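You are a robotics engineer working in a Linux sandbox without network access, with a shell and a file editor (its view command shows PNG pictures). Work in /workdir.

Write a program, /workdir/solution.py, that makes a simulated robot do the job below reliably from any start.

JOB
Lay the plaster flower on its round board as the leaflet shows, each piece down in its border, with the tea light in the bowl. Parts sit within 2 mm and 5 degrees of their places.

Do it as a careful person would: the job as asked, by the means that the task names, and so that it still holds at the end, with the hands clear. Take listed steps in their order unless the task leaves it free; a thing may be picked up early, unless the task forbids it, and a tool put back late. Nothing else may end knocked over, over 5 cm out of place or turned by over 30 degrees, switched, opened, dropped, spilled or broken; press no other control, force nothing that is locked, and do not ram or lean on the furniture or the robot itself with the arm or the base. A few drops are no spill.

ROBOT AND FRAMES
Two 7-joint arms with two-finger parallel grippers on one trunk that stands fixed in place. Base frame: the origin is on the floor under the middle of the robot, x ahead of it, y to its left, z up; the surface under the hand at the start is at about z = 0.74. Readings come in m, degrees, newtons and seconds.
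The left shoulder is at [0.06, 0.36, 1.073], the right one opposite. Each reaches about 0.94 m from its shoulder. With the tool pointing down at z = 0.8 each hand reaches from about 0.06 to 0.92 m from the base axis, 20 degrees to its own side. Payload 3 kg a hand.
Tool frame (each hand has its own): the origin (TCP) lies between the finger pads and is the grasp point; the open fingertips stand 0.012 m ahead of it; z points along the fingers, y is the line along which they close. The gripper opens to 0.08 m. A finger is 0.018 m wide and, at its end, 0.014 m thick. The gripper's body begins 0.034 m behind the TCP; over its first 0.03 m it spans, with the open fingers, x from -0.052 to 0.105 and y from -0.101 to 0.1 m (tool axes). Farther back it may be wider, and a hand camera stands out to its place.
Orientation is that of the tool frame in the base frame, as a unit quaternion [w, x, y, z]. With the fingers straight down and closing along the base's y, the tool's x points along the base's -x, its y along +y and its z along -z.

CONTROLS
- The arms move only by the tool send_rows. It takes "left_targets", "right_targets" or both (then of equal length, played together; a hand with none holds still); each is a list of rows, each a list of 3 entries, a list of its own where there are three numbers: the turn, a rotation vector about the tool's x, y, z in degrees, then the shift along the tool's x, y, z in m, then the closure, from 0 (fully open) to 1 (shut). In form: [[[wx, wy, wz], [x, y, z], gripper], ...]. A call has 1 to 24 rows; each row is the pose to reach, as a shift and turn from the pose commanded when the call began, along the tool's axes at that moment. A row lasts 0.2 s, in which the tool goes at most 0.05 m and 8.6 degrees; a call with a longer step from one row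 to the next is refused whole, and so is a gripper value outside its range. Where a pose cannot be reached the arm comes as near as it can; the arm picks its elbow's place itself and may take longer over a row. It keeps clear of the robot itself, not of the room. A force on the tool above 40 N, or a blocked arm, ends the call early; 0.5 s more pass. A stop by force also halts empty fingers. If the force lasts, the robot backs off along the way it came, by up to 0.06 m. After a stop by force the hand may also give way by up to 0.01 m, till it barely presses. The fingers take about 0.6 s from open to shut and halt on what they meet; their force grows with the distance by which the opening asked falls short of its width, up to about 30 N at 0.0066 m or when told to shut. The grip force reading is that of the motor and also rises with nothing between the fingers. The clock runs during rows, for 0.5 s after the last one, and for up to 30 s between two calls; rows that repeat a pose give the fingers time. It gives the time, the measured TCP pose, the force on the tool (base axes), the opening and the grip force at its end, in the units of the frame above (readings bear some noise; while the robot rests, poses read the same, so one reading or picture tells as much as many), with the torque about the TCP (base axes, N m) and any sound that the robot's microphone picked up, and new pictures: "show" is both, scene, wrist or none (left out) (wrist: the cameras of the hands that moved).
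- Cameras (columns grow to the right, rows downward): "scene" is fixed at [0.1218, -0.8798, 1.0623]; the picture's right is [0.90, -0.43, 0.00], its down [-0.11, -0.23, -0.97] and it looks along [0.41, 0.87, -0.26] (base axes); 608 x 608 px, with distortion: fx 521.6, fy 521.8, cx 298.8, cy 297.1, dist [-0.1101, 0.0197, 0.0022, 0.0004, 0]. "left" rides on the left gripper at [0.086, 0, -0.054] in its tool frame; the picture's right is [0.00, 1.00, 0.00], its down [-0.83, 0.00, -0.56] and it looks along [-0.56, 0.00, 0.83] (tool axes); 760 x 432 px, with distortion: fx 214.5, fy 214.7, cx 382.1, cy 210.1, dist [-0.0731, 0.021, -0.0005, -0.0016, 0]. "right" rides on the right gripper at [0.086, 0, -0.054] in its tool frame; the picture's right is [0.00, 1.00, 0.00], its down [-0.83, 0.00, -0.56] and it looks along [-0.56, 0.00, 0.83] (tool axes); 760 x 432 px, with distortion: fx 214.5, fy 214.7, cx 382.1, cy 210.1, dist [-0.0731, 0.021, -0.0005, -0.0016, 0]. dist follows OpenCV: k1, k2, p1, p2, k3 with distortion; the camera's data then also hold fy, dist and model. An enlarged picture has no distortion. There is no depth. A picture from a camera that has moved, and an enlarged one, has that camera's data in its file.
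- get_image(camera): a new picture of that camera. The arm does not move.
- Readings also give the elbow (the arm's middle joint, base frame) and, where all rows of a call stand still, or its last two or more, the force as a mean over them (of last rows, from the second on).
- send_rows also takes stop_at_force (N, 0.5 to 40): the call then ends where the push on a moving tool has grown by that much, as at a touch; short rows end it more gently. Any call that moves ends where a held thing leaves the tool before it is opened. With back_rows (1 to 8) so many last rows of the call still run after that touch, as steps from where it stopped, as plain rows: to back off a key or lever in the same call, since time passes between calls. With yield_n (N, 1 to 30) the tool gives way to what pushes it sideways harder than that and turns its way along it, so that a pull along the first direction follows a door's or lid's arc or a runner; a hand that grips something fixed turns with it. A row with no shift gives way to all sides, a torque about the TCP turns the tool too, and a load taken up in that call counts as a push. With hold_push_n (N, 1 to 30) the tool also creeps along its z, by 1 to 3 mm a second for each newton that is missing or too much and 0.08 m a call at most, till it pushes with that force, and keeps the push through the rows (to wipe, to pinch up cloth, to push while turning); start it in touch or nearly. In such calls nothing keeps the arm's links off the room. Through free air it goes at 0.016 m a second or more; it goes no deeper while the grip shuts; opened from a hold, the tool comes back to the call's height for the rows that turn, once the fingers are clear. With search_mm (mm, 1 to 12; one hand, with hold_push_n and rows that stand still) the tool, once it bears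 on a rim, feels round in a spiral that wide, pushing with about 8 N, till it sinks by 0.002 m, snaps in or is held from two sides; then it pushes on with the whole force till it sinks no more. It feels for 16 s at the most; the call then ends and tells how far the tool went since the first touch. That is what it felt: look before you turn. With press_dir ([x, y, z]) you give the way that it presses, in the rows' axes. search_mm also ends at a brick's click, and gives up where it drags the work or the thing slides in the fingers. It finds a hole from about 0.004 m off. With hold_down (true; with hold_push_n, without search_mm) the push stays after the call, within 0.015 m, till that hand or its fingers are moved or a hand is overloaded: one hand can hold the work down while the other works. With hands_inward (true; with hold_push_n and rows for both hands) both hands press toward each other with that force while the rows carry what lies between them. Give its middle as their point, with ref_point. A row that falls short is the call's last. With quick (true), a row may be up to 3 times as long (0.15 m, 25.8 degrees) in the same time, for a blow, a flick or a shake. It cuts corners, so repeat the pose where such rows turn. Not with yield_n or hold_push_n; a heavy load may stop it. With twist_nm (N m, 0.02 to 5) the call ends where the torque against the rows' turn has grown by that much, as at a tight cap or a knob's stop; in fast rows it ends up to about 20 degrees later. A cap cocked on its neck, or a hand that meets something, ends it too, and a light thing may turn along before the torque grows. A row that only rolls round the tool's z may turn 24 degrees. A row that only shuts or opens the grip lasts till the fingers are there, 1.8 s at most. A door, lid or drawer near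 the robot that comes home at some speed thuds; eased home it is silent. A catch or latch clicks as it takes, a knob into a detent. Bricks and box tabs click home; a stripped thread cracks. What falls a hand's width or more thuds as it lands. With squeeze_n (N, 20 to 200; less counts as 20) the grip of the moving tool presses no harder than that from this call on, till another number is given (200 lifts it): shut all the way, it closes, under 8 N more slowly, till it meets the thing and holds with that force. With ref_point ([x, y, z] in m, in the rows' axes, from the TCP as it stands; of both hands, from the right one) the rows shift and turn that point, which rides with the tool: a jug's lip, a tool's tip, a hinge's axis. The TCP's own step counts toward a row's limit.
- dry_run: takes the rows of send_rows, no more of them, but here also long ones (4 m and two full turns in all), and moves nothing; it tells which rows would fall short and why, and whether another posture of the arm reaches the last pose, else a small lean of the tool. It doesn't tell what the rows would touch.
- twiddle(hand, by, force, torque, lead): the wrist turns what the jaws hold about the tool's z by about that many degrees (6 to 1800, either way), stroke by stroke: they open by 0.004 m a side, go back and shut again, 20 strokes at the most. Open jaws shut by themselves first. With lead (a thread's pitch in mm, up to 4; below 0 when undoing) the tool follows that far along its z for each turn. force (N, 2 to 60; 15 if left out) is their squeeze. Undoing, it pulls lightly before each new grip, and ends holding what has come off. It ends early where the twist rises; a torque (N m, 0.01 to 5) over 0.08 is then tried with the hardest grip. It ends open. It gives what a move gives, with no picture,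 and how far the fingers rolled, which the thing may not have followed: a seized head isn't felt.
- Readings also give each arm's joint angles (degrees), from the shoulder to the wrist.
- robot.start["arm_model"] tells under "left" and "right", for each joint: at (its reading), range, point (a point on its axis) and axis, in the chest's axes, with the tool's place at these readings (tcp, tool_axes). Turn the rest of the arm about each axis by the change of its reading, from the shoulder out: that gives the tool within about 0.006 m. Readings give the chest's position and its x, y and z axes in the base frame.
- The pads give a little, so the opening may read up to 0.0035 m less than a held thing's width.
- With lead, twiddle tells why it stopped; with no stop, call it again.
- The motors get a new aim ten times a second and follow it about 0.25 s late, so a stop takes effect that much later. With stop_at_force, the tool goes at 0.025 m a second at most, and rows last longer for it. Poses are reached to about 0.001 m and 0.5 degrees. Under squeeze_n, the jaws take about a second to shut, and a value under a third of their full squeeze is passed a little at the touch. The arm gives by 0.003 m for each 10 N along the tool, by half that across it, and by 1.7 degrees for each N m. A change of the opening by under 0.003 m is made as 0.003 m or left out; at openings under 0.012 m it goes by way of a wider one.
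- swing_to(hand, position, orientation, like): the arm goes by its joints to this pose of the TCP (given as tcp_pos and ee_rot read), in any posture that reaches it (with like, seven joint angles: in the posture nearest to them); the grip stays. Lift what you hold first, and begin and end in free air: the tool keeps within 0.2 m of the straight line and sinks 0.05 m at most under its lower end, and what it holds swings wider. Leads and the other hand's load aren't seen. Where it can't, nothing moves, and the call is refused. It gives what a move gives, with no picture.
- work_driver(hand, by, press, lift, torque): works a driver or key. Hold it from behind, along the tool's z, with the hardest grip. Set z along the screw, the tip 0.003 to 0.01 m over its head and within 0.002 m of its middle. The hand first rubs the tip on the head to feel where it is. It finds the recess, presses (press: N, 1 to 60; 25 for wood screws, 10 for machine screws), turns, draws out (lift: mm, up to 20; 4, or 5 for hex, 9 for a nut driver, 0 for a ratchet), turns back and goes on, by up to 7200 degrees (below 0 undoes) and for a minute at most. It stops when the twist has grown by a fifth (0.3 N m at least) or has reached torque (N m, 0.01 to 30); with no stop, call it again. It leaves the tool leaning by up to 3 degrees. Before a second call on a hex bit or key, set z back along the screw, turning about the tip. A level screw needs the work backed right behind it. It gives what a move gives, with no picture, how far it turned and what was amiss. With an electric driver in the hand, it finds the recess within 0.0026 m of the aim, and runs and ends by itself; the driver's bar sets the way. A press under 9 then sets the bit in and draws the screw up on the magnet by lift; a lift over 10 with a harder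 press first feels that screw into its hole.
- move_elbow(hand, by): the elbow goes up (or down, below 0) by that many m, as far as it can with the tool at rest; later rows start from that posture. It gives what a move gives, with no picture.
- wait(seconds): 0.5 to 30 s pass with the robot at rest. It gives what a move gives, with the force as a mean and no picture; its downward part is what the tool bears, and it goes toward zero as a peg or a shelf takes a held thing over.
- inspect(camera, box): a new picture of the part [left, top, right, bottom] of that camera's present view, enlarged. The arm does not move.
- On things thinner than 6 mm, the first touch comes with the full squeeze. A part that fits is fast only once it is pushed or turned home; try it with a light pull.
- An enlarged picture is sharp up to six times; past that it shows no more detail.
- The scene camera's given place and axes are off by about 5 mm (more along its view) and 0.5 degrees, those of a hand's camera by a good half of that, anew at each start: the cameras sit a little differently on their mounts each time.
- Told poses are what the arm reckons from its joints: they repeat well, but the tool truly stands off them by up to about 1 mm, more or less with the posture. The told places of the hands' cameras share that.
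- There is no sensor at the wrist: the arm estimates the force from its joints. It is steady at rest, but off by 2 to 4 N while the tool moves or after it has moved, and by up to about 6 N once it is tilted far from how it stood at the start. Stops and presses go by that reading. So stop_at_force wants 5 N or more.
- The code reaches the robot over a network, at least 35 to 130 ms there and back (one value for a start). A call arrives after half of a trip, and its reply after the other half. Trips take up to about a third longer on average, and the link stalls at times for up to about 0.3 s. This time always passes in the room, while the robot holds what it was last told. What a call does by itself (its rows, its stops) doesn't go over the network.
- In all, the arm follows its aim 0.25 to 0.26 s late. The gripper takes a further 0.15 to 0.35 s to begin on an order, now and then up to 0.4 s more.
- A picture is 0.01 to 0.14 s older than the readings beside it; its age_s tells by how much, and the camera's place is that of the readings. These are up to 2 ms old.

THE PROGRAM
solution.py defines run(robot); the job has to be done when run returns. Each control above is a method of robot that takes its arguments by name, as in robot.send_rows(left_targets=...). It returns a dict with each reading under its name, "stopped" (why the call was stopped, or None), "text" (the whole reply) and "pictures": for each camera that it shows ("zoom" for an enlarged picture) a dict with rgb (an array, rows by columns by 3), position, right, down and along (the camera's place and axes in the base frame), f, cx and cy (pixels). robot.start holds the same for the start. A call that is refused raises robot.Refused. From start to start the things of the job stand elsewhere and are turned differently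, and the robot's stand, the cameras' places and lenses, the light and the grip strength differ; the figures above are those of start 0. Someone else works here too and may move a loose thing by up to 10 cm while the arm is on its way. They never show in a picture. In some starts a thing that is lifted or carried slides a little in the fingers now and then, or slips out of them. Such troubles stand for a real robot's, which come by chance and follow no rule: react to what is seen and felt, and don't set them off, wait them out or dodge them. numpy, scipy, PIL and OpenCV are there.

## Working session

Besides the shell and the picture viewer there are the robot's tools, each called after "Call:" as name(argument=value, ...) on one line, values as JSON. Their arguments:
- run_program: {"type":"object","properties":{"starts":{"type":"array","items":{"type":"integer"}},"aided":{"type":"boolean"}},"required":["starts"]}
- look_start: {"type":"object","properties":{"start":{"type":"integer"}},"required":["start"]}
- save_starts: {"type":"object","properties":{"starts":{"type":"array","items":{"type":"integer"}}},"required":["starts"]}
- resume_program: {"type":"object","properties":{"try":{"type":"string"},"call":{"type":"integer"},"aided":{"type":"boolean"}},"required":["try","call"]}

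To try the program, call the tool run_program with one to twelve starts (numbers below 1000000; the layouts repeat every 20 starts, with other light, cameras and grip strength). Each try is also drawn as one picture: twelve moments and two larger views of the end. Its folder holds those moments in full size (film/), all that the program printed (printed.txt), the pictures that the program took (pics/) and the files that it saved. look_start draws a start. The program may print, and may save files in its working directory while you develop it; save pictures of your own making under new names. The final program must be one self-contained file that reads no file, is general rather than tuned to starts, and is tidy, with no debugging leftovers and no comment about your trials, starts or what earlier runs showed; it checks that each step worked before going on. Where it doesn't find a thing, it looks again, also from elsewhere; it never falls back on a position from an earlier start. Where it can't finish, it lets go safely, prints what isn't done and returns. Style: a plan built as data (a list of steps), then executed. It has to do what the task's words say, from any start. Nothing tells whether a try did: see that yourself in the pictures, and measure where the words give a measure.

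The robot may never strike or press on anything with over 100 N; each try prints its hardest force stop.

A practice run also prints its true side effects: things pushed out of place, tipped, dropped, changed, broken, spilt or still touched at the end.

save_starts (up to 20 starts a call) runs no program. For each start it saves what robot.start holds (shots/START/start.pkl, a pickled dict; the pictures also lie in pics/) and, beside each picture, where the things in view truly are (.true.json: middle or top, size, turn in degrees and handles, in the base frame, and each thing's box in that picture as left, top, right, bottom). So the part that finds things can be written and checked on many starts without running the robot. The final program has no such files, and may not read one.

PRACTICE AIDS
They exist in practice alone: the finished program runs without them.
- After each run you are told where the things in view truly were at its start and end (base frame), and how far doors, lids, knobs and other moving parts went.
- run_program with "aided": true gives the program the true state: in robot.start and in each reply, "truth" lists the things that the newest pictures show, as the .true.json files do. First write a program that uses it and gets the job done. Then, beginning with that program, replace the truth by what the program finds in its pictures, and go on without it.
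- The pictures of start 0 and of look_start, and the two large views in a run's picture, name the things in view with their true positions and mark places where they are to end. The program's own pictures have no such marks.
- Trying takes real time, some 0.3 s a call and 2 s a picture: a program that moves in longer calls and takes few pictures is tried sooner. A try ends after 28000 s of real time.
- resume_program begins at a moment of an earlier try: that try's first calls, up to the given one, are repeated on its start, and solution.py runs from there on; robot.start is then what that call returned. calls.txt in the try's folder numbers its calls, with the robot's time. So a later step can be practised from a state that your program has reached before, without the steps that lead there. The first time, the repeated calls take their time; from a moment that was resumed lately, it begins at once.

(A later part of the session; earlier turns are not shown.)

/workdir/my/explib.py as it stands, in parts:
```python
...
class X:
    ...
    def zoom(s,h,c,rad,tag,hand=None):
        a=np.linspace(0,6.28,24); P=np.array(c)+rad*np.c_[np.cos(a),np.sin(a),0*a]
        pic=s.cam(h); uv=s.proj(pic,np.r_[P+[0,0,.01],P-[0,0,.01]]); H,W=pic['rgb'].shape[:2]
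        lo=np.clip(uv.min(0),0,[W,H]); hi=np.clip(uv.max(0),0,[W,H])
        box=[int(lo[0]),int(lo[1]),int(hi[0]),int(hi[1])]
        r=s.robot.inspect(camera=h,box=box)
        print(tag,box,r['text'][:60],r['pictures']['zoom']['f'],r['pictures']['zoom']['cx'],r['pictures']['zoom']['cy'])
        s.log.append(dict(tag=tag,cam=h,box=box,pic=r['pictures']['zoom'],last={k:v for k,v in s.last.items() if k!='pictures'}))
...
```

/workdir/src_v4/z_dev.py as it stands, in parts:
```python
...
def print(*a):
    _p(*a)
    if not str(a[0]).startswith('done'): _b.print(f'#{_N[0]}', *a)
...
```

Call:
run_program(starts=[53,54,55,56,77,58,59,60,61,62])

```text
start 53: the program ran to its end; ended at 521 s after 356 calls; force stops 0; side effects: none; picture: runs/024_start53/film.png
truly, at the start (base frame, m): flower board middle [0.434, -0.083, 0.749], turned 4.0 degrees; pink plaster petal middle [0.307, 0.163, 0.749], turned 130.0 degrees; orange plaster petal middle [0.723, -0.407, 0.749], turned -25.0 degrees; pink plaster petal middle [0.522, 0.352, 0.749], turned 133.0 degrees; orange plaster petal middle [0.339, -0.387, 0.749], turned -123.0 degrees; pink plaster petal middle [0.543, 0.16, 0.749], turned -48.0 degrees; orange plaster petal middle [0.568, -0.448, 0.749], turned -177.0 degrees; green plaster leaf middle [0.309, -0.289, 0.749], turned 93.0 degrees; yellow plaster leaf middle [0.393, 0.119, 0.749], turned 19.0 degrees; green plaster leaf middle [0.499, -0.376, 0.749], turned -139.0 degrees; yellow plaster leaf middle [0.322, 0.317, 0.749], turned 49.0 degrees; green plaster leaf middle [0.568, -0.317, 0.749], turned -90.0 degrees; yellow plaster leaf middle [0.459, 0.242, 0.749], turned -166.0 degrees; lamp bowl middle [0.708, 0.379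, 0.751], turned -169.0 degrees; tea light middle [0.385, -0.295, 0.749], turned -98.0 degrees; leaflet middle [0.763, 0.029, 0.873], turned -100.0 degrees
truly, at the end (base frame, m): flower board middle [0.434, -0.083, 0.749], turned 4.0 degrees; pink plaster petal middle [0.394, -0.024, 0.761], turned 124.0 degrees; orange plaster petal middle [0.465, -0.019, 0.761], turned 64.0 degrees; pink plaster petal middle [0.505, -0.078, 0.761], turned 4.0 degrees; orange plaster petal middle [0.474, -0.141, 0.761], turned -56.0 degrees; pink plaster petal middle [0.403, -0.146, 0.761], turned -116.0 degrees; orange plaster petal middle [0.363, -0.088, 0.761], turned -176.0 degrees; green plaster leaf middle [0.335, -0.034, 0.761], turned 154.0 degrees; yellow plaster leaf middle [0.532, -0.131, 0.761], turned -26.0 degrees; green plaster leaf middle [0.525, -0.022, 0.761], turned -146.0 degrees; yellow plaster leaf middle [0.342, -0.144, 0.761], turned 34.0 degrees; green plaster leaf middle [0.442, -0.193, 0.761], turned -86.0 degrees; yellow plaster leaf middle [0.427, 0.028, 0.761], turned 94.0 degrees; lamp bowl middle [0.434, -0.083, 0.763], turned 149.0 degrees; tea light middle [0.434, -0.083, 0.775], turned -94.0 degrees
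done: find the board
done: find the leaflet
done: calibrate the left camera
done: calibrate the right camera
done: find the pieces
done: set the bowl in the middle
done: lay the pink petals
done: lay the orange petals
done: lay the green leaves
done: lay the yellow leaves
done: put the tea light in the bowl
done: look over the flower
done: take the hands clear
the flower is laid

start 54: the program ran to its end; ended at 561 s after 395 calls; force stops 0; side effects: none; picture: runs/024_start54/film.png
truly, at the start (base frame, m): flower board middle [0.454, 0.055, 0.749], turned -91.0 degrees; pink plaster petal middle [0.357, 0.267, 0.749], turned 12.0 degrees; orange plaster petal middle [0.392, -0.379, 0.749], turned -106.0 degrees; pink plaster petal middle [0.6, 0.289, 0.749], turned -8.0 degrees; orange plaster petal middle [0.605, -0.156, 0.749], turned 124.0 degrees; pink plaster petal middle [0.447, 0.443, 0.749], turned -82.0 degrees; orange plaster petal middle [0.409, -0.161, 0.749], turned -93.0 degrees; green plaster leaf middle [0.534, -0.32, 0.749], turned -61.0 degrees; yellow plaster leaf middle [0.353, 0.475, 0.749], turned 66.0 degrees; green plaster leaf middle [0.527, -0.204, 0.749], turned -58.0 degrees; yellow plaster leaf middle [0.514, 0.261, 0.749], turned -20.0 degrees; green plaster leaf middle [0.633, -0.237, 0.749], turned -151.0 degrees; yellow plaster leaf middle [0.593, 0.401, 0.749], turned 170.0 degrees; lamp bowl middle [0.321, 0.376, 0.751], turned -176.0 degrees; tea light middle [0.33, -0.176, 0.749], turned 109.0 degrees; leaflet middle [0.817, 0.137, 0.873], turned -82.0 degrees
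truly, at the end (base frame, m): flower board middle [0.454, 0.055, 0.749], turned -91.0 degrees; pink plaster petal middle [0.515, 0.089, 0.761], turned 29.0 degrees; orange plaster petal middle [0.515, 0.019, 0.761], turned -31.0 degrees; pink plaster petal middle [0.453, -0.016, 0.761], turned -90.0 degrees; orange plaster petal middle [0.455, 0.126, 0.761], turned 90.0 degrees; pink plaster petal middle [0.393, 0.091, 0.761], turned 149.0 degrees; orange plaster petal middle [0.392, 0.02, 0.761], turned -150.0 degrees; green plaster leaf middle [0.344, 0.056, 0.761], turned -1.0 degrees; yellow plaster leaf middle [0.564, 0.053, 0.761], turned -1.0 degrees; green plaster leaf middle [0.508, -0.041, 0.761], turned -61.0 degrees; yellow plaster leaf middle [0.4, 0.152, 0.761], turned -61.0 degrees; green plaster leaf middle [0.51, 0.149, 0.761], turned -120.0 degrees; yellow plaster leaf middle [0.398, -0.04, 0.761], turned 59.0 degrees; lamp bowl middle [0.454, 0.055, 0.763], turned 140.0 degrees; tea light middle [0.453, 0.055, 0.775], turned 109.0 degrees
done: find the board
done: find the leaflet
done: calibrate the left camera
done: calibrate the right camera
done: find the pieces
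done: set the bowl in the middle
done: lay the pink petals
done: lay the orange petals
done: lay the green leaves
done: lay the yellow leaves
done: put the tea light in the bowl
done: look over the flower
done: take the hands clear
the flower is laid

start 55: the program ran to its end; ended at 518 s after 376 calls; force stops 0; side effects: none; picture: runs/024_start55/film.png
truly, at the start (base frame, m): flower board middle [0.519, 0.032, 0.749], turned -174.0 degrees; pink plaster petal middle [0.369, 0.275, 0.749], turned -167.0 degrees; orange plaster petal middle [0.603, -0.429, 0.749], turned -1.0 degrees; pink plaster petal middle [0.409, 0.47, 0.749], turned 64.0 degrees; orange plaster petal middle [0.46, -0.422, 0.749], turned 88.0 degrees; pink plaster petal middle [0.512, 0.273, 0.749], turned -3.0 degrees; orange plaster petal middle [0.657, -0.201, 0.749], turned 176.0 degrees; green plaster leaf middle [0.363, -0.319, 0.749], turned -37.0 degrees; yellow plaster leaf middle [0.698, 0.379, 0.749], turned -118.0 degrees; green plaster leaf middle [0.727, -0.267, 0.749], turned -111.0 degrees; yellow plaster leaf middle [0.614, 0.321, 0.749], turned -96.0 degrees; green plaster leaf middle [0.426, -0.274, 0.749], turned 85.0 degrees; yellow plaster leaf middle [0.401, 0.356, 0.749], turned -75.0 degrees; lamp bowl middle [0.552, 0.408, 0.751], turned -60.0 degrees; tea light middle [0.549, -0.304, 0.749], turned -87.0 degrees; leaflet middle [0.813, 0.056, 0.873], turned -94.0 degrees
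truly, at the end (base frame, m): flower board middle [0.519, 0.032, 0.749], turned -174.0 degrees; pink plaster petal middle [0.448, 0.024, 0.761], turned -174.0 degrees; orange plaster petal middle [0.589, 0.039, 0.761], turned 6.0 degrees; pink plaster petal middle [0.548, 0.097, 0.761], turned 66.0 degrees; orange plaster petal middle [0.478, 0.089, 0.761], turned 126.0 degrees; pink plaster petal middle [0.56, -0.025, 0.761], turned -54.0 degrees; orange plaster petal middle [0.49, -0.033, 0.761], turned -114.0 degrees; green plaster leaf middle [0.619, -0.013, 0.761], turned -24.0 degrees; yellow plaster leaf middle [0.418, 0.076, 0.761], turned 156.0 degrees; green plaster leaf middle [0.429, -0.033, 0.761], turned -144.0 degrees; yellow plaster leaf middle [0.608, 0.097, 0.761], turned -144.0 degrees; green plaster leaf middle [0.508, 0.141, 0.761], turned 96.0 degrees; yellow plaster leaf middle [0.53, -0.077, 0.761], turned -84.0 degrees; lamp bowl middle [0.518, 0.032, 0.763], turned -114.0 degrees; tea light middle [0.518, 0.032, 0.775], turned -51.0 degrees
done: find the board
done: find the leaflet
done: calibrate the left camera
done: calibrate the right camera
done: find the pieces
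done: set the bowl in the middle
done: lay the pink petals
trouble: the right arm was stopped: stopped in row 7 (right hand): the held thing left the tool; the commanded pose is now the measured one
trouble: the orange petal isn't where it was
done: lay the orange petals
done: lay the green leaves
done: lay the yellow leaves
done: put the tea light in the bowl
done: look over the flower
done: take the hands clear
the flower is laid

start 56: the program ran to its end; ended at 513 s after 358 calls; force stops 0; side effects: none; picture: runs/024_start56/film.png
truly, at the start (base frame, m): flower board middle [0.628, -0.046, 0.749], turned -3.0 degrees; pink plaster petal middle [0.465, 0.245, 0.749], turned -83.0 degrees; orange plaster petal middle [0.729, -0.276, 0.749], turned 106.0 degrees; pink plaster petal middle [0.679, 0.471, 0.749], turned -115.0 degrees; orange plaster petal middle [0.548, -0.33, 0.749], turned -76.0 degrees; pink plaster petal middle [0.695, 0.218, 0.749], turned -101.0 degrees; orange plaster petal middle [0.533, -0.453, 0.749], turned 58.0 degrees; green plaster leaf middle [0.785, -0.53, 0.749], turned -97.0 degrees; yellow plaster leaf middle [0.454, 0.168, 0.749], turned -133.0 degrees; green plaster leaf middle [0.672, -0.525, 0.749], turned 85.0 degrees; yellow plaster leaf middle [0.533, 0.188, 0.749], turned -150.0 degrees; green plaster leaf middle [0.665, -0.363, 0.749], turned 86.0 degrees; yellow plaster leaf middle [0.555, 0.349, 0.749], turned -89.0 degrees; lamp bowl middle [0.822, 0.292, 0.751], turned -35.0 degrees; tea light middle [0.797, -0.346, 0.749], turned 25.0 degrees
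truly, at the end (base frame, m): flower board middle [0.627, -0.046, 0.749], turned -3.0 degrees; pink plaster petal middle [0.698, -0.05, 0.761], turned -3.0 degrees; orange plaster petal middle [0.557, -0.042, 0.761], turned 177.0 degrees; pink plaster petal middle [0.596, 0.018, 0.761], turned 117.0 degrees; orange plaster petal middle [0.66, -0.109, 0.761], turned -63.0 degrees; pink plaster petal middle [0.589, -0.104, 0.761], turned -123.0 degrees; orange plaster petal middle [0.666, 0.013, 0.761], turned 57.0 degrees; green plaster leaf middle [0.726, 0.003, 0.761], turned -153.0 degrees; yellow plaster leaf middle [0.53, -0.095, 0.761], turned -153.0 degrees; green plaster leaf middle [0.536, 0.014, 0.761], turned 147.0 degrees; yellow plaster leaf middle [0.719, -0.106, 0.761], turned 147.0 degrees; green plaster leaf middle [0.621, -0.156, 0.761], turned 87.0 degrees; yellow plaster leaf middle [0.634, 0.065, 0.761], turned -93.0 degrees; lamp bowl middle [0.628, -0.046, 0.763], turned -83.0 degrees; tea light middle [0.627, -0.046, 0.775], turned 67.0 degrees
done: find the board
done: find the leaflet
done: calibrate the left camera
done: calibrate the right camera
done: find the pieces
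done: set the bowl in the middle
done: lay the pink petals
done: lay the orange petals
done: lay the green leaves
done: lay the yellow leaves
done: put the tea light in the bowl
done: look over the flower
done: take the hands clear
the flower is laid

start 77: the program ran to its end; ended at 553 s after 390 calls; force stops 0; side effects: none; picture: runs/024_start77/film.png
truly, at the start (base frame, m): flower board middle [0.644, 0.048, 0.749], turned -91.0 degrees; pink plaster petal middle [0.525, 0.255, 0.749], turned 4.0 degrees; orange plaster petal middle [0.542, -0.272, 0.749], turned 172.0 degrees; pink plaster petal middle [0.653, 0.264, 0.749], turned -129.0 degrees; orange plaster petal middle [0.452, -0.215, 0.749], turned -16.0 degrees; pink plaster petal middle [0.755, 0.264, 0.749], turned 101.0 degrees; orange plaster petal middle [0.626, -0.435, 0.749], turned -90.0 degrees; green plaster leaf middle [0.866, -0.235, 0.749], turned -129.0 degrees; yellow plaster leaf middle [0.548, 0.338, 0.749], turned 85.0 degrees; green plaster leaf middle [0.455, -0.377, 0.749], turned -110.0 degrees; yellow plaster leaf middle [0.804, 0.365, 0.749], turned 63.0 degrees; green plaster leaf middle [0.722, -0.221, 0.749], turned -174.0 degrees; yellow plaster leaf middle [0.56, 0.439, 0.749], turned 6.0 degrees; lamp bowl middle [0.671, 0.492, 0.751], turned -118.0 degrees; tea light middle [0.702, -0.335, 0.749], turned -84.0 degrees
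truly, at the end (base frame, m): flower board middle [0.644, 0.048, 0.749], turned -91.0 degrees; pink plaster petal middle [0.706, 0.082, 0.761], turned 29.0 degrees; orange plaster petal middle [0.581, 0.014, 0.761], turned -151.0 degrees; pink plaster petal middle [0.643, -0.023, 0.761], turned -92.0 degrees; orange plaster petal middle [0.645, 0.118, 0.761], turned 89.0 degrees; pink plaster petal middle [0.584, 0.084, 0.761], turned 149.0 degrees; orange plaster petal middle [0.705, 0.011, 0.761], turned -32.0 degrees; green plaster leaf middle [0.701, 0.142, 0.761], turned -122.0 degrees; yellow plaster leaf middle [0.587, -0.046, 0.761], turned 59.0 degrees; green plaster leaf middle [0.697, -0.049, 0.761], turned -61.0 degrees; yellow plaster leaf middle [0.753, 0.045, 0.761], turned -2.0 degrees; green plaster leaf middle [0.534, 0.05, 0.761], turned 179.0 degrees; yellow plaster leaf middle [0.591, 0.145, 0.761], turned -61.0 degrees; lamp bowl middle [0.644, 0.048, 0.763], turned -179.0 degrees; tea light middle [0.644, 0.048, 0.775], turned -56.0 degrees
done: find the board
done: find the leaflet
done: calibrate the left camera
done: calibrate the right camera
done: find the pieces
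done: set the bowl in the middle
done: lay the pink petals
done: lay the orange petals
done: lay the green leaves
done: lay the yellow leaves
done: put the tea light in the bowl
done: look over the flower
done: take the hands clear
the flower is laid

start 58: the program ran to its end; ended at 548 s after 386 calls; force stops 0; side effects: none; picture: runs/024_start58/film.png
truly, at the start (base frame, m): flower board middle [0.475, -0.1, 0.749], turned -90.0 degrees; pink plaster petal middle [0.31, 0.098, 0.749], turned -159.0 degrees; orange plaster petal middle [0.438, -0.554, 0.749], turned -7.0 degrees; pink plaster petal middle [0.636, 0.102, 0.749], turned 139.0 degrees; orange plaster petal middle [0.462, -0.352, 0.749], turned 91.0 degrees; pink plaster petal middle [0.48, 0.281, 0.749], turned -104.0 degrees; orange plaster petal middle [0.38, -0.304, 0.749], turned -14.0 degrees; green plaster leaf middle [0.465, -0.459, 0.749], turned 138.0 degrees; yellow plaster leaf middle [0.686, 0.236, 0.749], turned 80.0 degrees; green plaster leaf middle [0.375, -0.454, 0.749], turned -79.0 degrees; yellow plaster leaf middle [0.398, 0.282, 0.749], turned -35.0 degrees; green plaster leaf middle [0.278, -0.244, 0.749], turned 113.0 degrees; yellow plaster leaf middle [0.614, 0.203, 0.749], turned -29.0 degrees; lamp bowl middle [0.416, 0.122, 0.751], turned -48.0 degrees; tea light middle [0.696, -0.487, 0.749], turned -89.0 degrees; leaflet middle [0.777, -0.199, 0.873], turned -92.0 degrees
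truly, at the end (base frame, m): flower board middle [0.475, -0.1, 0.749], turned -90.0 degrees; pink plaster petal middle [0.413, -0.064, 0.761], turned 150.0 degrees; orange plaster petal middle [0.475, -0.029, 0.761], turned 90.0 degrees; pink plaster petal middle [0.537, -0.064, 0.761], turned 30.0 degrees; orange plaster petal middle [0.414, -0.135, 0.761], turned -150.0 degrees; pink plaster petal middle [0.475, -0.17, 0.761], turned -90.0 degrees; orange plaster petal middle [0.536, -0.135, 0.761], turned -30.0 degrees; green plaster leaf middle [0.365, -0.1, 0.761], turned 180.0 degrees; yellow plaster leaf middle [0.421, -0.195, 0.761], turned 60.0 degrees; green plaster leaf middle [0.53, -0.196, 0.761], turned -60.0 degrees; yellow plaster leaf middle [0.42, -0.005, 0.761], turned -60.0 degrees; green plaster leaf middle [0.531, -0.004, 0.761], turned 60.0 degrees; yellow plaster leaf middle [0.584, -0.1, 0.761], turned 0.0 degrees; lamp bowl middle [0.475, -0.101, 0.763], turned -47.0 degrees; tea light middle [0.475, -0.101, 0.775], turned -45.0 degrees
done: find the board
done: find the leaflet
done: calibrate the left camera
done: calibrate the right camera
done: find the pieces
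done: set the bowl in the middle
trouble: the pink petal isn't where it was
done: lay the pink petals
trouble: the right arm was stopped: stopped in row 7 (right hand): the held thing left the tool; the commanded pose is now the measured one
done: lay the orange petals
done: lay the green leaves
done: lay the yellow leaves
done: put the tea light in the bowl
done: look over the flower
done: take the hands clear
the flower is laid

start 59: the program ran to its end; ended at 496 s after 367 calls; force stops 0; side effects: none; picture: runs/024_start59/film.png
truly, at the start (base frame, m): flower board middle [0.437, -0.114, 0.749], turned -88.0 degrees; pink plaster petal middle [0.55, 0.343, 0.749], turned -26.0 degrees; orange plaster petal middle [0.645, -0.555, 0.749], turned 115.0 degrees; pink plaster petal middle [0.522, 0.154, 0.749], turned -78.0 degrees; orange plaster petal middle [0.369, -0.31, 0.749], turned 179.0 degrees; pink plaster petal middle [0.64, 0.101, 0.749], turned -23.0 degrees; orange plaster petal middle [0.64, -0.278, 0.749], turned 45.0 degrees; green plaster leaf middle [0.566, -0.32, 0.749], turned -91.0 degrees; yellow plaster leaf middle [0.389, 0.171, 0.749], turned 17.0 degrees; green plaster leaf middle [0.369, -0.492, 0.749], turned -116.0 degrees; yellow plaster leaf middle [0.486, 0.239, 0.749], turned 134.0 degrees; green plaster leaf middle [0.56, -0.441, 0.749], turned 124.0 degrees; yellow plaster leaf middle [0.398, 0.289, 0.749], turned 102.0 degrees; lamp bowl middle [0.692, 0.241, 0.751], turned -7.0 degrees; tea light middle [0.327, -0.376, 0.749], turned -2.0 degrees; leaflet middle [0.812, -0.065, 0.873], turned -94.0 degrees
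truly, at the end (base frame, m): flower board middle [0.437, -0.114, 0.749], turned -88.0 degrees; pink plaster petal middle [0.439, -0.185, 0.761], turned -88.0 degrees; orange plaster petal middle [0.435, -0.044, 0.761], turned 92.0 degrees; pink plaster petal middle [0.375, -0.081, 0.761], turned 151.0 degrees; orange plaster petal middle [0.376, -0.151, 0.761], turned -148.0 degrees; pink plaster petal middle [0.497, -0.077, 0.761], turned 31.0 degrees; orange plaster petal middle [0.498, -0.148, 0.761], turned -28.0 degrees; green plaster leaf middle [0.489, -0.018, 0.761], turned -118.0 degrees; yellow plaster leaf middle [0.547, -0.111, 0.761], turned 2.0 degrees; green plaster leaf middle [0.494, -0.208, 0.761], turned -58.0 degrees; yellow plaster leaf middle [0.378, -0.02, 0.761], turned 121.0 degrees; green plaster leaf middle [0.326, -0.117, 0.761], turned -178.0 degrees; yellow plaster leaf middle [0.385, -0.211, 0.761], turned 62.0 degrees; lamp bowl middle [0.437, -0.114, 0.763], turned -50.0 degrees; tea light middle [0.437, -0.114, 0.775], turned 45.0 degrees
done: find the board
done: find the leaflet
done: calibrate the left camera
done: calibrate the right camera
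done: find the pieces
done: set the bowl in the middle
done: lay the pink petals
done: lay the orange petals
done: lay the green leaves
done: lay the yellow leaves
done: put the tea light in the bowl
done: look over the flower
done: take the hands clear
the flower is laid

start 60: the program ran to its end; ended at 516 s after 357 calls; force stops 0; side effects: none; picture: runs/024_start60/film.png
truly, at the start (base frame, m): flower board middle [0.541, -0.016, 0.749], turned -93.0 degrees; pink plaster petal middle [0.469, 0.254, 0.749], turned -9.0 degrees; orange plaster petal middle [0.689, -0.3, 0.749], turned 77.0 degrees; pink plaster petal middle [0.582, 0.348, 0.749], turned 80.0 degrees; orange plaster petal middle [0.424, -0.293, 0.749], turned -168.0 degrees; pink plaster petal middle [0.671, 0.23, 0.749], turned 142.0 degrees; orange plaster petal middle [0.392, -0.387, 0.749], turned 83.0 degrees; green plaster leaf middle [0.349, -0.17, 0.749], turned 109.0 degrees; yellow plaster leaf middle [0.347, 0.206, 0.749], turned 80.0 degrees; green plaster leaf middle [0.484, -0.377, 0.749], turned -82.0 degrees; yellow plaster leaf middle [0.591, 0.219, 0.749], turned 29.0 degrees; green plaster leaf middle [0.66, -0.385, 0.749], turned 17.0 degrees; yellow plaster leaf middle [0.445, 0.348, 0.749], turned -166.0 degrees; lamp bowl middle [0.713, 0.443, 0.751], turned 150.0 degrees; tea light middle [0.58, -0.29, 0.749], turned 2.0 degrees; leaflet middle [0.845, 0.037, 0.873], turned -93.0 degrees
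truly, at the end (base frame, m): flower board middle [0.541, -0.016, 0.749], turned -93.0 degrees; pink plaster petal middle [0.538, -0.087, 0.761], turned -93.0 degrees; orange plaster petal middle [0.601, -0.055, 0.761], turned -33.0 degrees; pink plaster petal middle [0.604, 0.016, 0.761], turned 27.0 degrees; orange plaster petal middle [0.478, -0.049, 0.761], turned -153.0 degrees; pink plaster petal middle [0.481, 0.022, 0.761], turned 147.0 degrees; orange plaster petal middle [0.544, 0.054, 0.761], turned 87.0 degrees; green plaster leaf middle [0.592, -0.115, 0.761], turned 117.0 degrees; yellow plaster leaf middle [0.482, -0.109, 0.761], turned 57.0 degrees; green plaster leaf middle [0.431, -0.012, 0.761], turned -2.0 degrees; yellow plaster leaf middle [0.651, -0.022, 0.761], turned -3.0 degrees; green plaster leaf middle [0.6, 0.076, 0.761], turned 58.0 degrees; yellow plaster leaf middle [0.491, 0.082, 0.761], turned 117.0 degrees; lamp bowl middle [0.541, -0.016, 0.763], turned 87.0 degrees; tea light middle [0.54, -0.016, 0.775], turned 28.0 degrees
done: find the board
done: find the leaflet
done: calibrate the left camera
done: calibrate the right camera
done: find the pieces
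done: set the bowl in the middle
done: lay the pink petals
done: lay the orange petals
done: lay the green leaves
done: lay the yellow leaves
done: put the tea light in the bowl
done: look over the flower
done: take the hands clear
the flower is laid

start 61: the program ran to its end; ended at 532 s after 359 calls; force stops 0; side effects: none; picture: runs/024_start61/film.png
truly, at the start (base frame, m): flower board middle [0.411, -0.052, 0.749], turned -91.0 degrees; pink plaster petal middle [0.413, 0.415, 0.749], turned 104.0 degrees; orange plaster petal middle [0.367, -0.57, 0.749], turned -44.0 degrees; pink plaster petal middle [0.308, 0.312, 0.749], turned -75.0 degrees; orange plaster petal middle [0.596, -0.335, 0.749], turned 43.0 degrees; pink plaster petal middle [0.384, 0.171, 0.749], turned -128.0 degrees; orange plaster petal middle [0.619, -0.426, 0.749], turned 66.0 degrees; green plaster leaf middle [0.356, -0.459, 0.749], turned 158.0 degrees; yellow plaster leaf middle [0.397, 0.284, 0.749], turned -167.0 degrees; green plaster leaf middle [0.343, -0.265, 0.749], turned -16.0 degrees; yellow plaster leaf middle [0.302, 0.208, 0.749], turned -162.0 degrees; green plaster leaf middle [0.507, -0.315, 0.749], turned -63.0 degrees; yellow plaster leaf middle [0.485, 0.231, 0.749], turned -81.0 degrees; lamp bowl middle [0.515, 0.34, 0.751], turned 77.0 degrees; tea light middle [0.428, -0.295, 0.749], turned -104.0 degrees; leaflet middle [0.734, 0.043, 0.873], turned -98.0 degrees
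truly, at the end (base frame, m): flower board middle [0.411, -0.052, 0.749], turned -91.0 degrees; pink plaster petal middle [0.473, -0.018, 0.761], turned 28.0 degrees; orange plaster petal middle [0.471, -0.088, 0.761], turned -31.0 degrees; pink plaster petal middle [0.409, -0.124, 0.761], turned -91.0 degrees; orange plaster petal middle [0.412, 0.018, 0.761], turned 89.0 degrees; pink plaster petal middle [0.35, -0.017, 0.761], turned 149.0 degrees; orange plaster petal middle [0.349, -0.087, 0.761], turned -151.0 degrees; green plaster leaf middle [0.467, 0.042, 0.761], turned -121.0 degrees; yellow plaster leaf middle [0.357, 0.044, 0.761], turned 119.0 degrees; green plaster leaf middle [0.301, -0.051, 0.761], turned -1.0 degrees; yellow plaster leaf middle [0.52, -0.055, 0.761], turned 179.0 degrees; green plaster leaf middle [0.464, -0.149, 0.761], turned -61.0 degrees; yellow plaster leaf middle [0.354, -0.146, 0.761], turned -121.0 degrees; lamp bowl middle [0.41, -0.053, 0.763], turned 17.0 degrees; tea light middle [0.41, -0.053, 0.775], turned -75.0 degrees
done: find the board
done: find the leaflet
done: calibrate the left camera
done: calibrate the right camera
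done: find the pieces
done: set the bowl in the middle
done: lay the pink petals
done: lay the orange petals
done: lay the green leaves
done: lay the yellow leaves
done: put the tea light in the bowl
done: look over the flower
done: take the hands clear
the flower is laid

start 62: the program ran to its end; ended at 559 s after 374 calls; force stops 0; side effects: none; picture: runs/024_start62/film.png
truly, at the start (base frame, m): flower board middle [0.421, 0.04, 0.749], turned 84.0 degrees; pink plaster petal middle [0.29, 0.439, 0.749], turned -128.0 degrees; orange plaster petal middle [0.641, -0.288, 0.749], turned -153.0 degrees; pink plaster petal middle [0.239, 0.268, 0.749], turned -82.0 degrees; orange plaster petal middle [0.326, -0.293, 0.749], turned -151.0 degrees; pink plaster petal middle [0.475, 0.347, 0.749], turned 133.0 degrees; orange plaster petal middle [0.368, -0.371, 0.749], turned -163.0 degrees; green plaster leaf middle [0.416, -0.218, 0.749], turned 32.0 degrees; yellow plaster leaf middle [0.347, 0.288, 0.749], turned -57.0 degrees; green plaster leaf middle [0.491, -0.268, 0.749], turned -60.0 degrees; yellow plaster leaf middle [0.473, 0.246, 0.749], turned -29.0 degrees; green plaster leaf middle [0.507, -0.172, 0.749], turned 10.0 degrees; yellow plaster leaf middle [0.6, 0.36, 0.749], turned 115.0 degrees; lamp bowl middle [0.44, 0.46, 0.751], turned 28.0 degrees; tea light middle [0.582, -0.385, 0.749], turned 86.0 degrees; leaflet middle [0.731, 0.012, 0.873], turned -89.0 degrees
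truly, at the end (base frame, m): flower board middle [0.421, 0.04, 0.749], turned 84.0 degrees; pink plaster petal middle [0.356, 0.011, 0.761], turned -156.0 degrees; orange plaster petal middle [0.486, 0.069, 0.761], turned 24.0 degrees; pink plaster petal middle [0.478, -0.001, 0.761], turned -36.0 degrees; orange plaster petal middle [0.363, 0.082, 0.761], turned 144.0 degrees; pink plaster petal middle [0.427, 0.111, 0.761], turned 84.0 degrees; orange plaster petal middle [0.413, -0.031, 0.761], turned -96.0 degrees; green plaster leaf middle [0.356, -0.049, 0.761], turned 54.0 degrees; yellow plaster leaf middle [0.466, -0.06, 0.761], turned -66.0 degrees; green plaster leaf middle [0.376, 0.14, 0.761], turned -66.0 degrees; yellow plaster leaf middle [0.311, 0.052, 0.761], turned -6.0 degrees; green plaster leaf middle [0.53, 0.03, 0.761], turned -5.0 degrees; yellow plaster leaf middle [0.485, 0.129, 0.761], turned 54.0 degrees; lamp bowl middle [0.421, 0.041, 0.763], turned -7.0 degrees; tea light middle [0.42, 0.04, 0.775], turned 140.0 degrees
done: find the board
done: find the leaflet
done: calibrate the left camera
done: calibrate the right camera
done: find the pieces
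done: set the bowl in the middle
done: lay the pink petals
done: lay the orange petals
done: lay the green leaves
done: lay the yellow leaves
done: put the tea light in the bowl
done: look over the flower
done: take the hands clear
the flower is laid
```

```bash
cd /workdir; md5sum solution.py; ls runs/024_start55 runs/024_start55/film; ls runs/024_start55/pics | tail -4; grep -l "truly" -r runs/024_start55 2>/dev/null | head
```

```text
09f633781256f96a23330d35372119fc  solution.py
runs/024_start55:
calls.txt
film
film.png
pics
printed.txt
solution.py

runs/024_start55/film:
00_0s.png
01_27s.png
02_59s.png
03_87s.png
04_113s.png
05_145s.png
06_180s.png
07_228s.png
08_285s.png
09_352s.png
10_437s.png
11_518s.png
417_zoom.json
417_zoom.png
418_zoom.json
418_zoom.png
```

View /workdir/runs/024_start55/film.png

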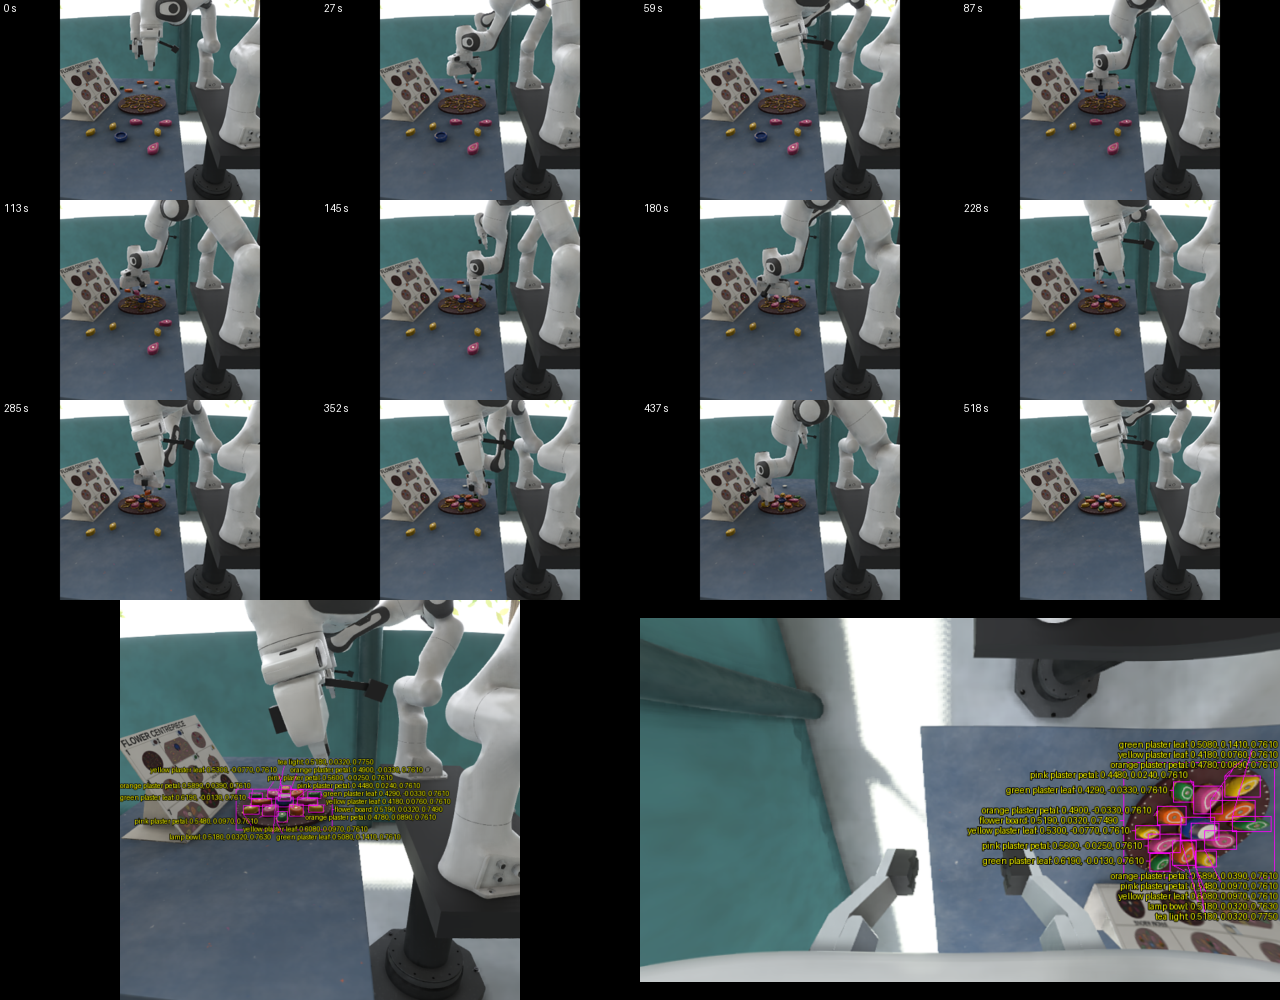

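```bash
cd /workdir; cat > /tmp/meas.py <<'E'
import numpy as np
# board; pink,orange x3; green,yellow x3; bowl; tea light  (x y yaw; mm, degrees)
D={53:"434 -83 4;394 -24 124;465 -19 64;505 -78 4;474 -141 -56;403 -146 -116;363 -88 -176;335 -34 154;532 -131 -26;525 -22 -146;342 -144 34;442 -193 -86;427 28 94;434 -83 0;434 -83 0",
54:"454 55 -91;515 89 29;515 19 -31;453 -16 -90;455 126 90;393 91 149;392 20 -150;344 56 -1;564 53 -1;508 -41 -61;400 152 -61;510 149 -120;398 -40 59;454 55 0;453 55 0",
55:"519 32 -174;448 24 -174;589 39 6;548 97 66;478 89 126;560 -25 -54;490 -33 -114;619 -13 -24;418 76 156;429 -33 -144;608 97 -144;508 141 96;530 -77 -84;518 32 0;518 32 0",
56:"627 -46 -3;698 -50 -3;557 -42 177;596 18 117;660 -109 -63;589 -104 -123;666 13 57;726 3 -153;530 -95 -153;536 14 147;719 -106 147;621 -156 87;634 65 -93;628 -46 0;627 -46 0",
77:"644 48 -91;706 82 29;581 14 -151;643 -23 -92;645 118 89;584 84 149;705 11 -32;701 142 -122;587 -46 59;697 -49 -61;753 45 -2;534 50 179;591 145 -61;644 48 0;644 48 0",
58:"475 -100 -90;413 -64 150;475 -29 90;537 -64 30;414 -135 -150;475 -170 -90;536 -135 -30;365 -100 180;421 -195 60;530 -196 -60;420 -5 -60;531 -4 60;584 -100 0;475 -101 0;475 -101 0",
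59:"437 -114 -88;439 -185 -88;435 -44 92;375 -81 151;376 -151 -148;497 -77 31;498 -148 -28;489 -18 -118;547 -111 2;494 -208 -58;378 -20 121;326 -117 -178;385 -211 62;437 -114 0;437 -114 0",
60:"541 -16 -93;538 -87 -93;601 -55 -33;604 16 27;478 -49 -153;481 22 147;544 54 87;592 -115 117;482 -109 57;431 -12 -2;651 -22 -3;600 76 58;491 82 117;541 -16 0;540 -16 0",
61:"411 -52 -91;473 -18 28;471 -88 -31;409 -124 -91;412 18 89;350 -17 149;349 -87 -151;467 42 -121;357 44 119;301 -51 -1;520 -55 179;464 -149 -61;354 -146 -121;410 -53 0;410 -53 0",
62:"421 40 84;356 11 -156;486 69 24;478 -1 -36;363 82 144;427 111 84;413 -31 -96;356 -49 54;466 -60 -66;376 140 -66;311 52 -6;530 30 -5;485 129 54;421 41 0;420 40 0"}
wrap=lambda a,p:(a+p/2)%p-p/2
def measure(s,t):
    R=np.array([r.split() for r in t.split(';')],float); b=R[0]; e=[];a=[];slots=set()
    spec=[(70.8,0,360),(70.8,60,360)]*3+[(110,30,180),(110,90,180)]*3
    for (x,y,w),(r,ph,per) in zip(R[1:13],spec):
        k=min(range(3),key=lambda k:abs(wrap(np.degrees(np.arctan2(y-b[1],x-b[0]))-b[2]-ph-120*k,360)))
        th=b[2]+ph+120*k; slots.add((ph,k))
        e.append(np.hypot(x-b[0]-r*np.cos(np.radians(th)),y-b[1]-r*np.sin(np.radians(th)))); a.append(abs(wrap(w-th,per)))
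    e+=[np.hypot(*(p[:2]-b[:2])) for p in R[13:]]
    print(s,'places filled',len(slots),'worst mm %.1f'%max(e),'worst deg %.0f'%max(a))
for s,t in D.items(): measure(s,t)
E
python3 /tmp/meas.py; cat > /tmp/ends.py <<'E'
import glob,sys,cv2,numpy as np
ims=[]
for d in sorted(glob.glob(sys.argv[1])):
    f=sorted(glob.glob(d+'/pics/*zoom.png'),key=lambda p:int(p.split('/')[-1].split('_')[0]))
    row=[cv2.imread(f[-15]),cv2.imread(f[-1])]
    row=[cv2.resize(i,(int(i.shape[1]*190/i.shape[0]),190),interpolation=cv2.INTER_AREA)[:,:340] for i in row]
    row=[cv2.copyMakeBorder(i,0,0,0,340-i.shape[1],cv2.BORDER_CONSTANT) for i in row]
    im=np.hstack(row); cv2.putText(im,d[-2:],(4,18),0,0.6,(0,255,255),2); ims.append(im)
cv2.imwrite('/workdir/my/ends.png',np.vstack([np.hstack(ims[i:i+2]) for i in range(0,len(ims),2)]))
E
python3 /tmp/ends.py '/workdir/runs/024_*'
```

```text
53 places filled 12 worst mm 1.4 worst deg 0
54 places filled 12 worst mm 1.0 worst deg 1
55 places filled 12 worst mm 1.1 worst deg 0
56 places filled 12 worst mm 1.7 worst deg 0
77 places filled 12 worst mm 1.5 worst deg 1
58 places filled 12 worst mm 1.2 worst deg 0
59 places filled 12 worst mm 1.7 worst deg 1
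60 places filled 12 worst mm 1.8 worst deg 1
61 places filled 12 worst mm 1.5 worst deg 1
62 places filled 12 worst mm 1.5 worst deg 1
```

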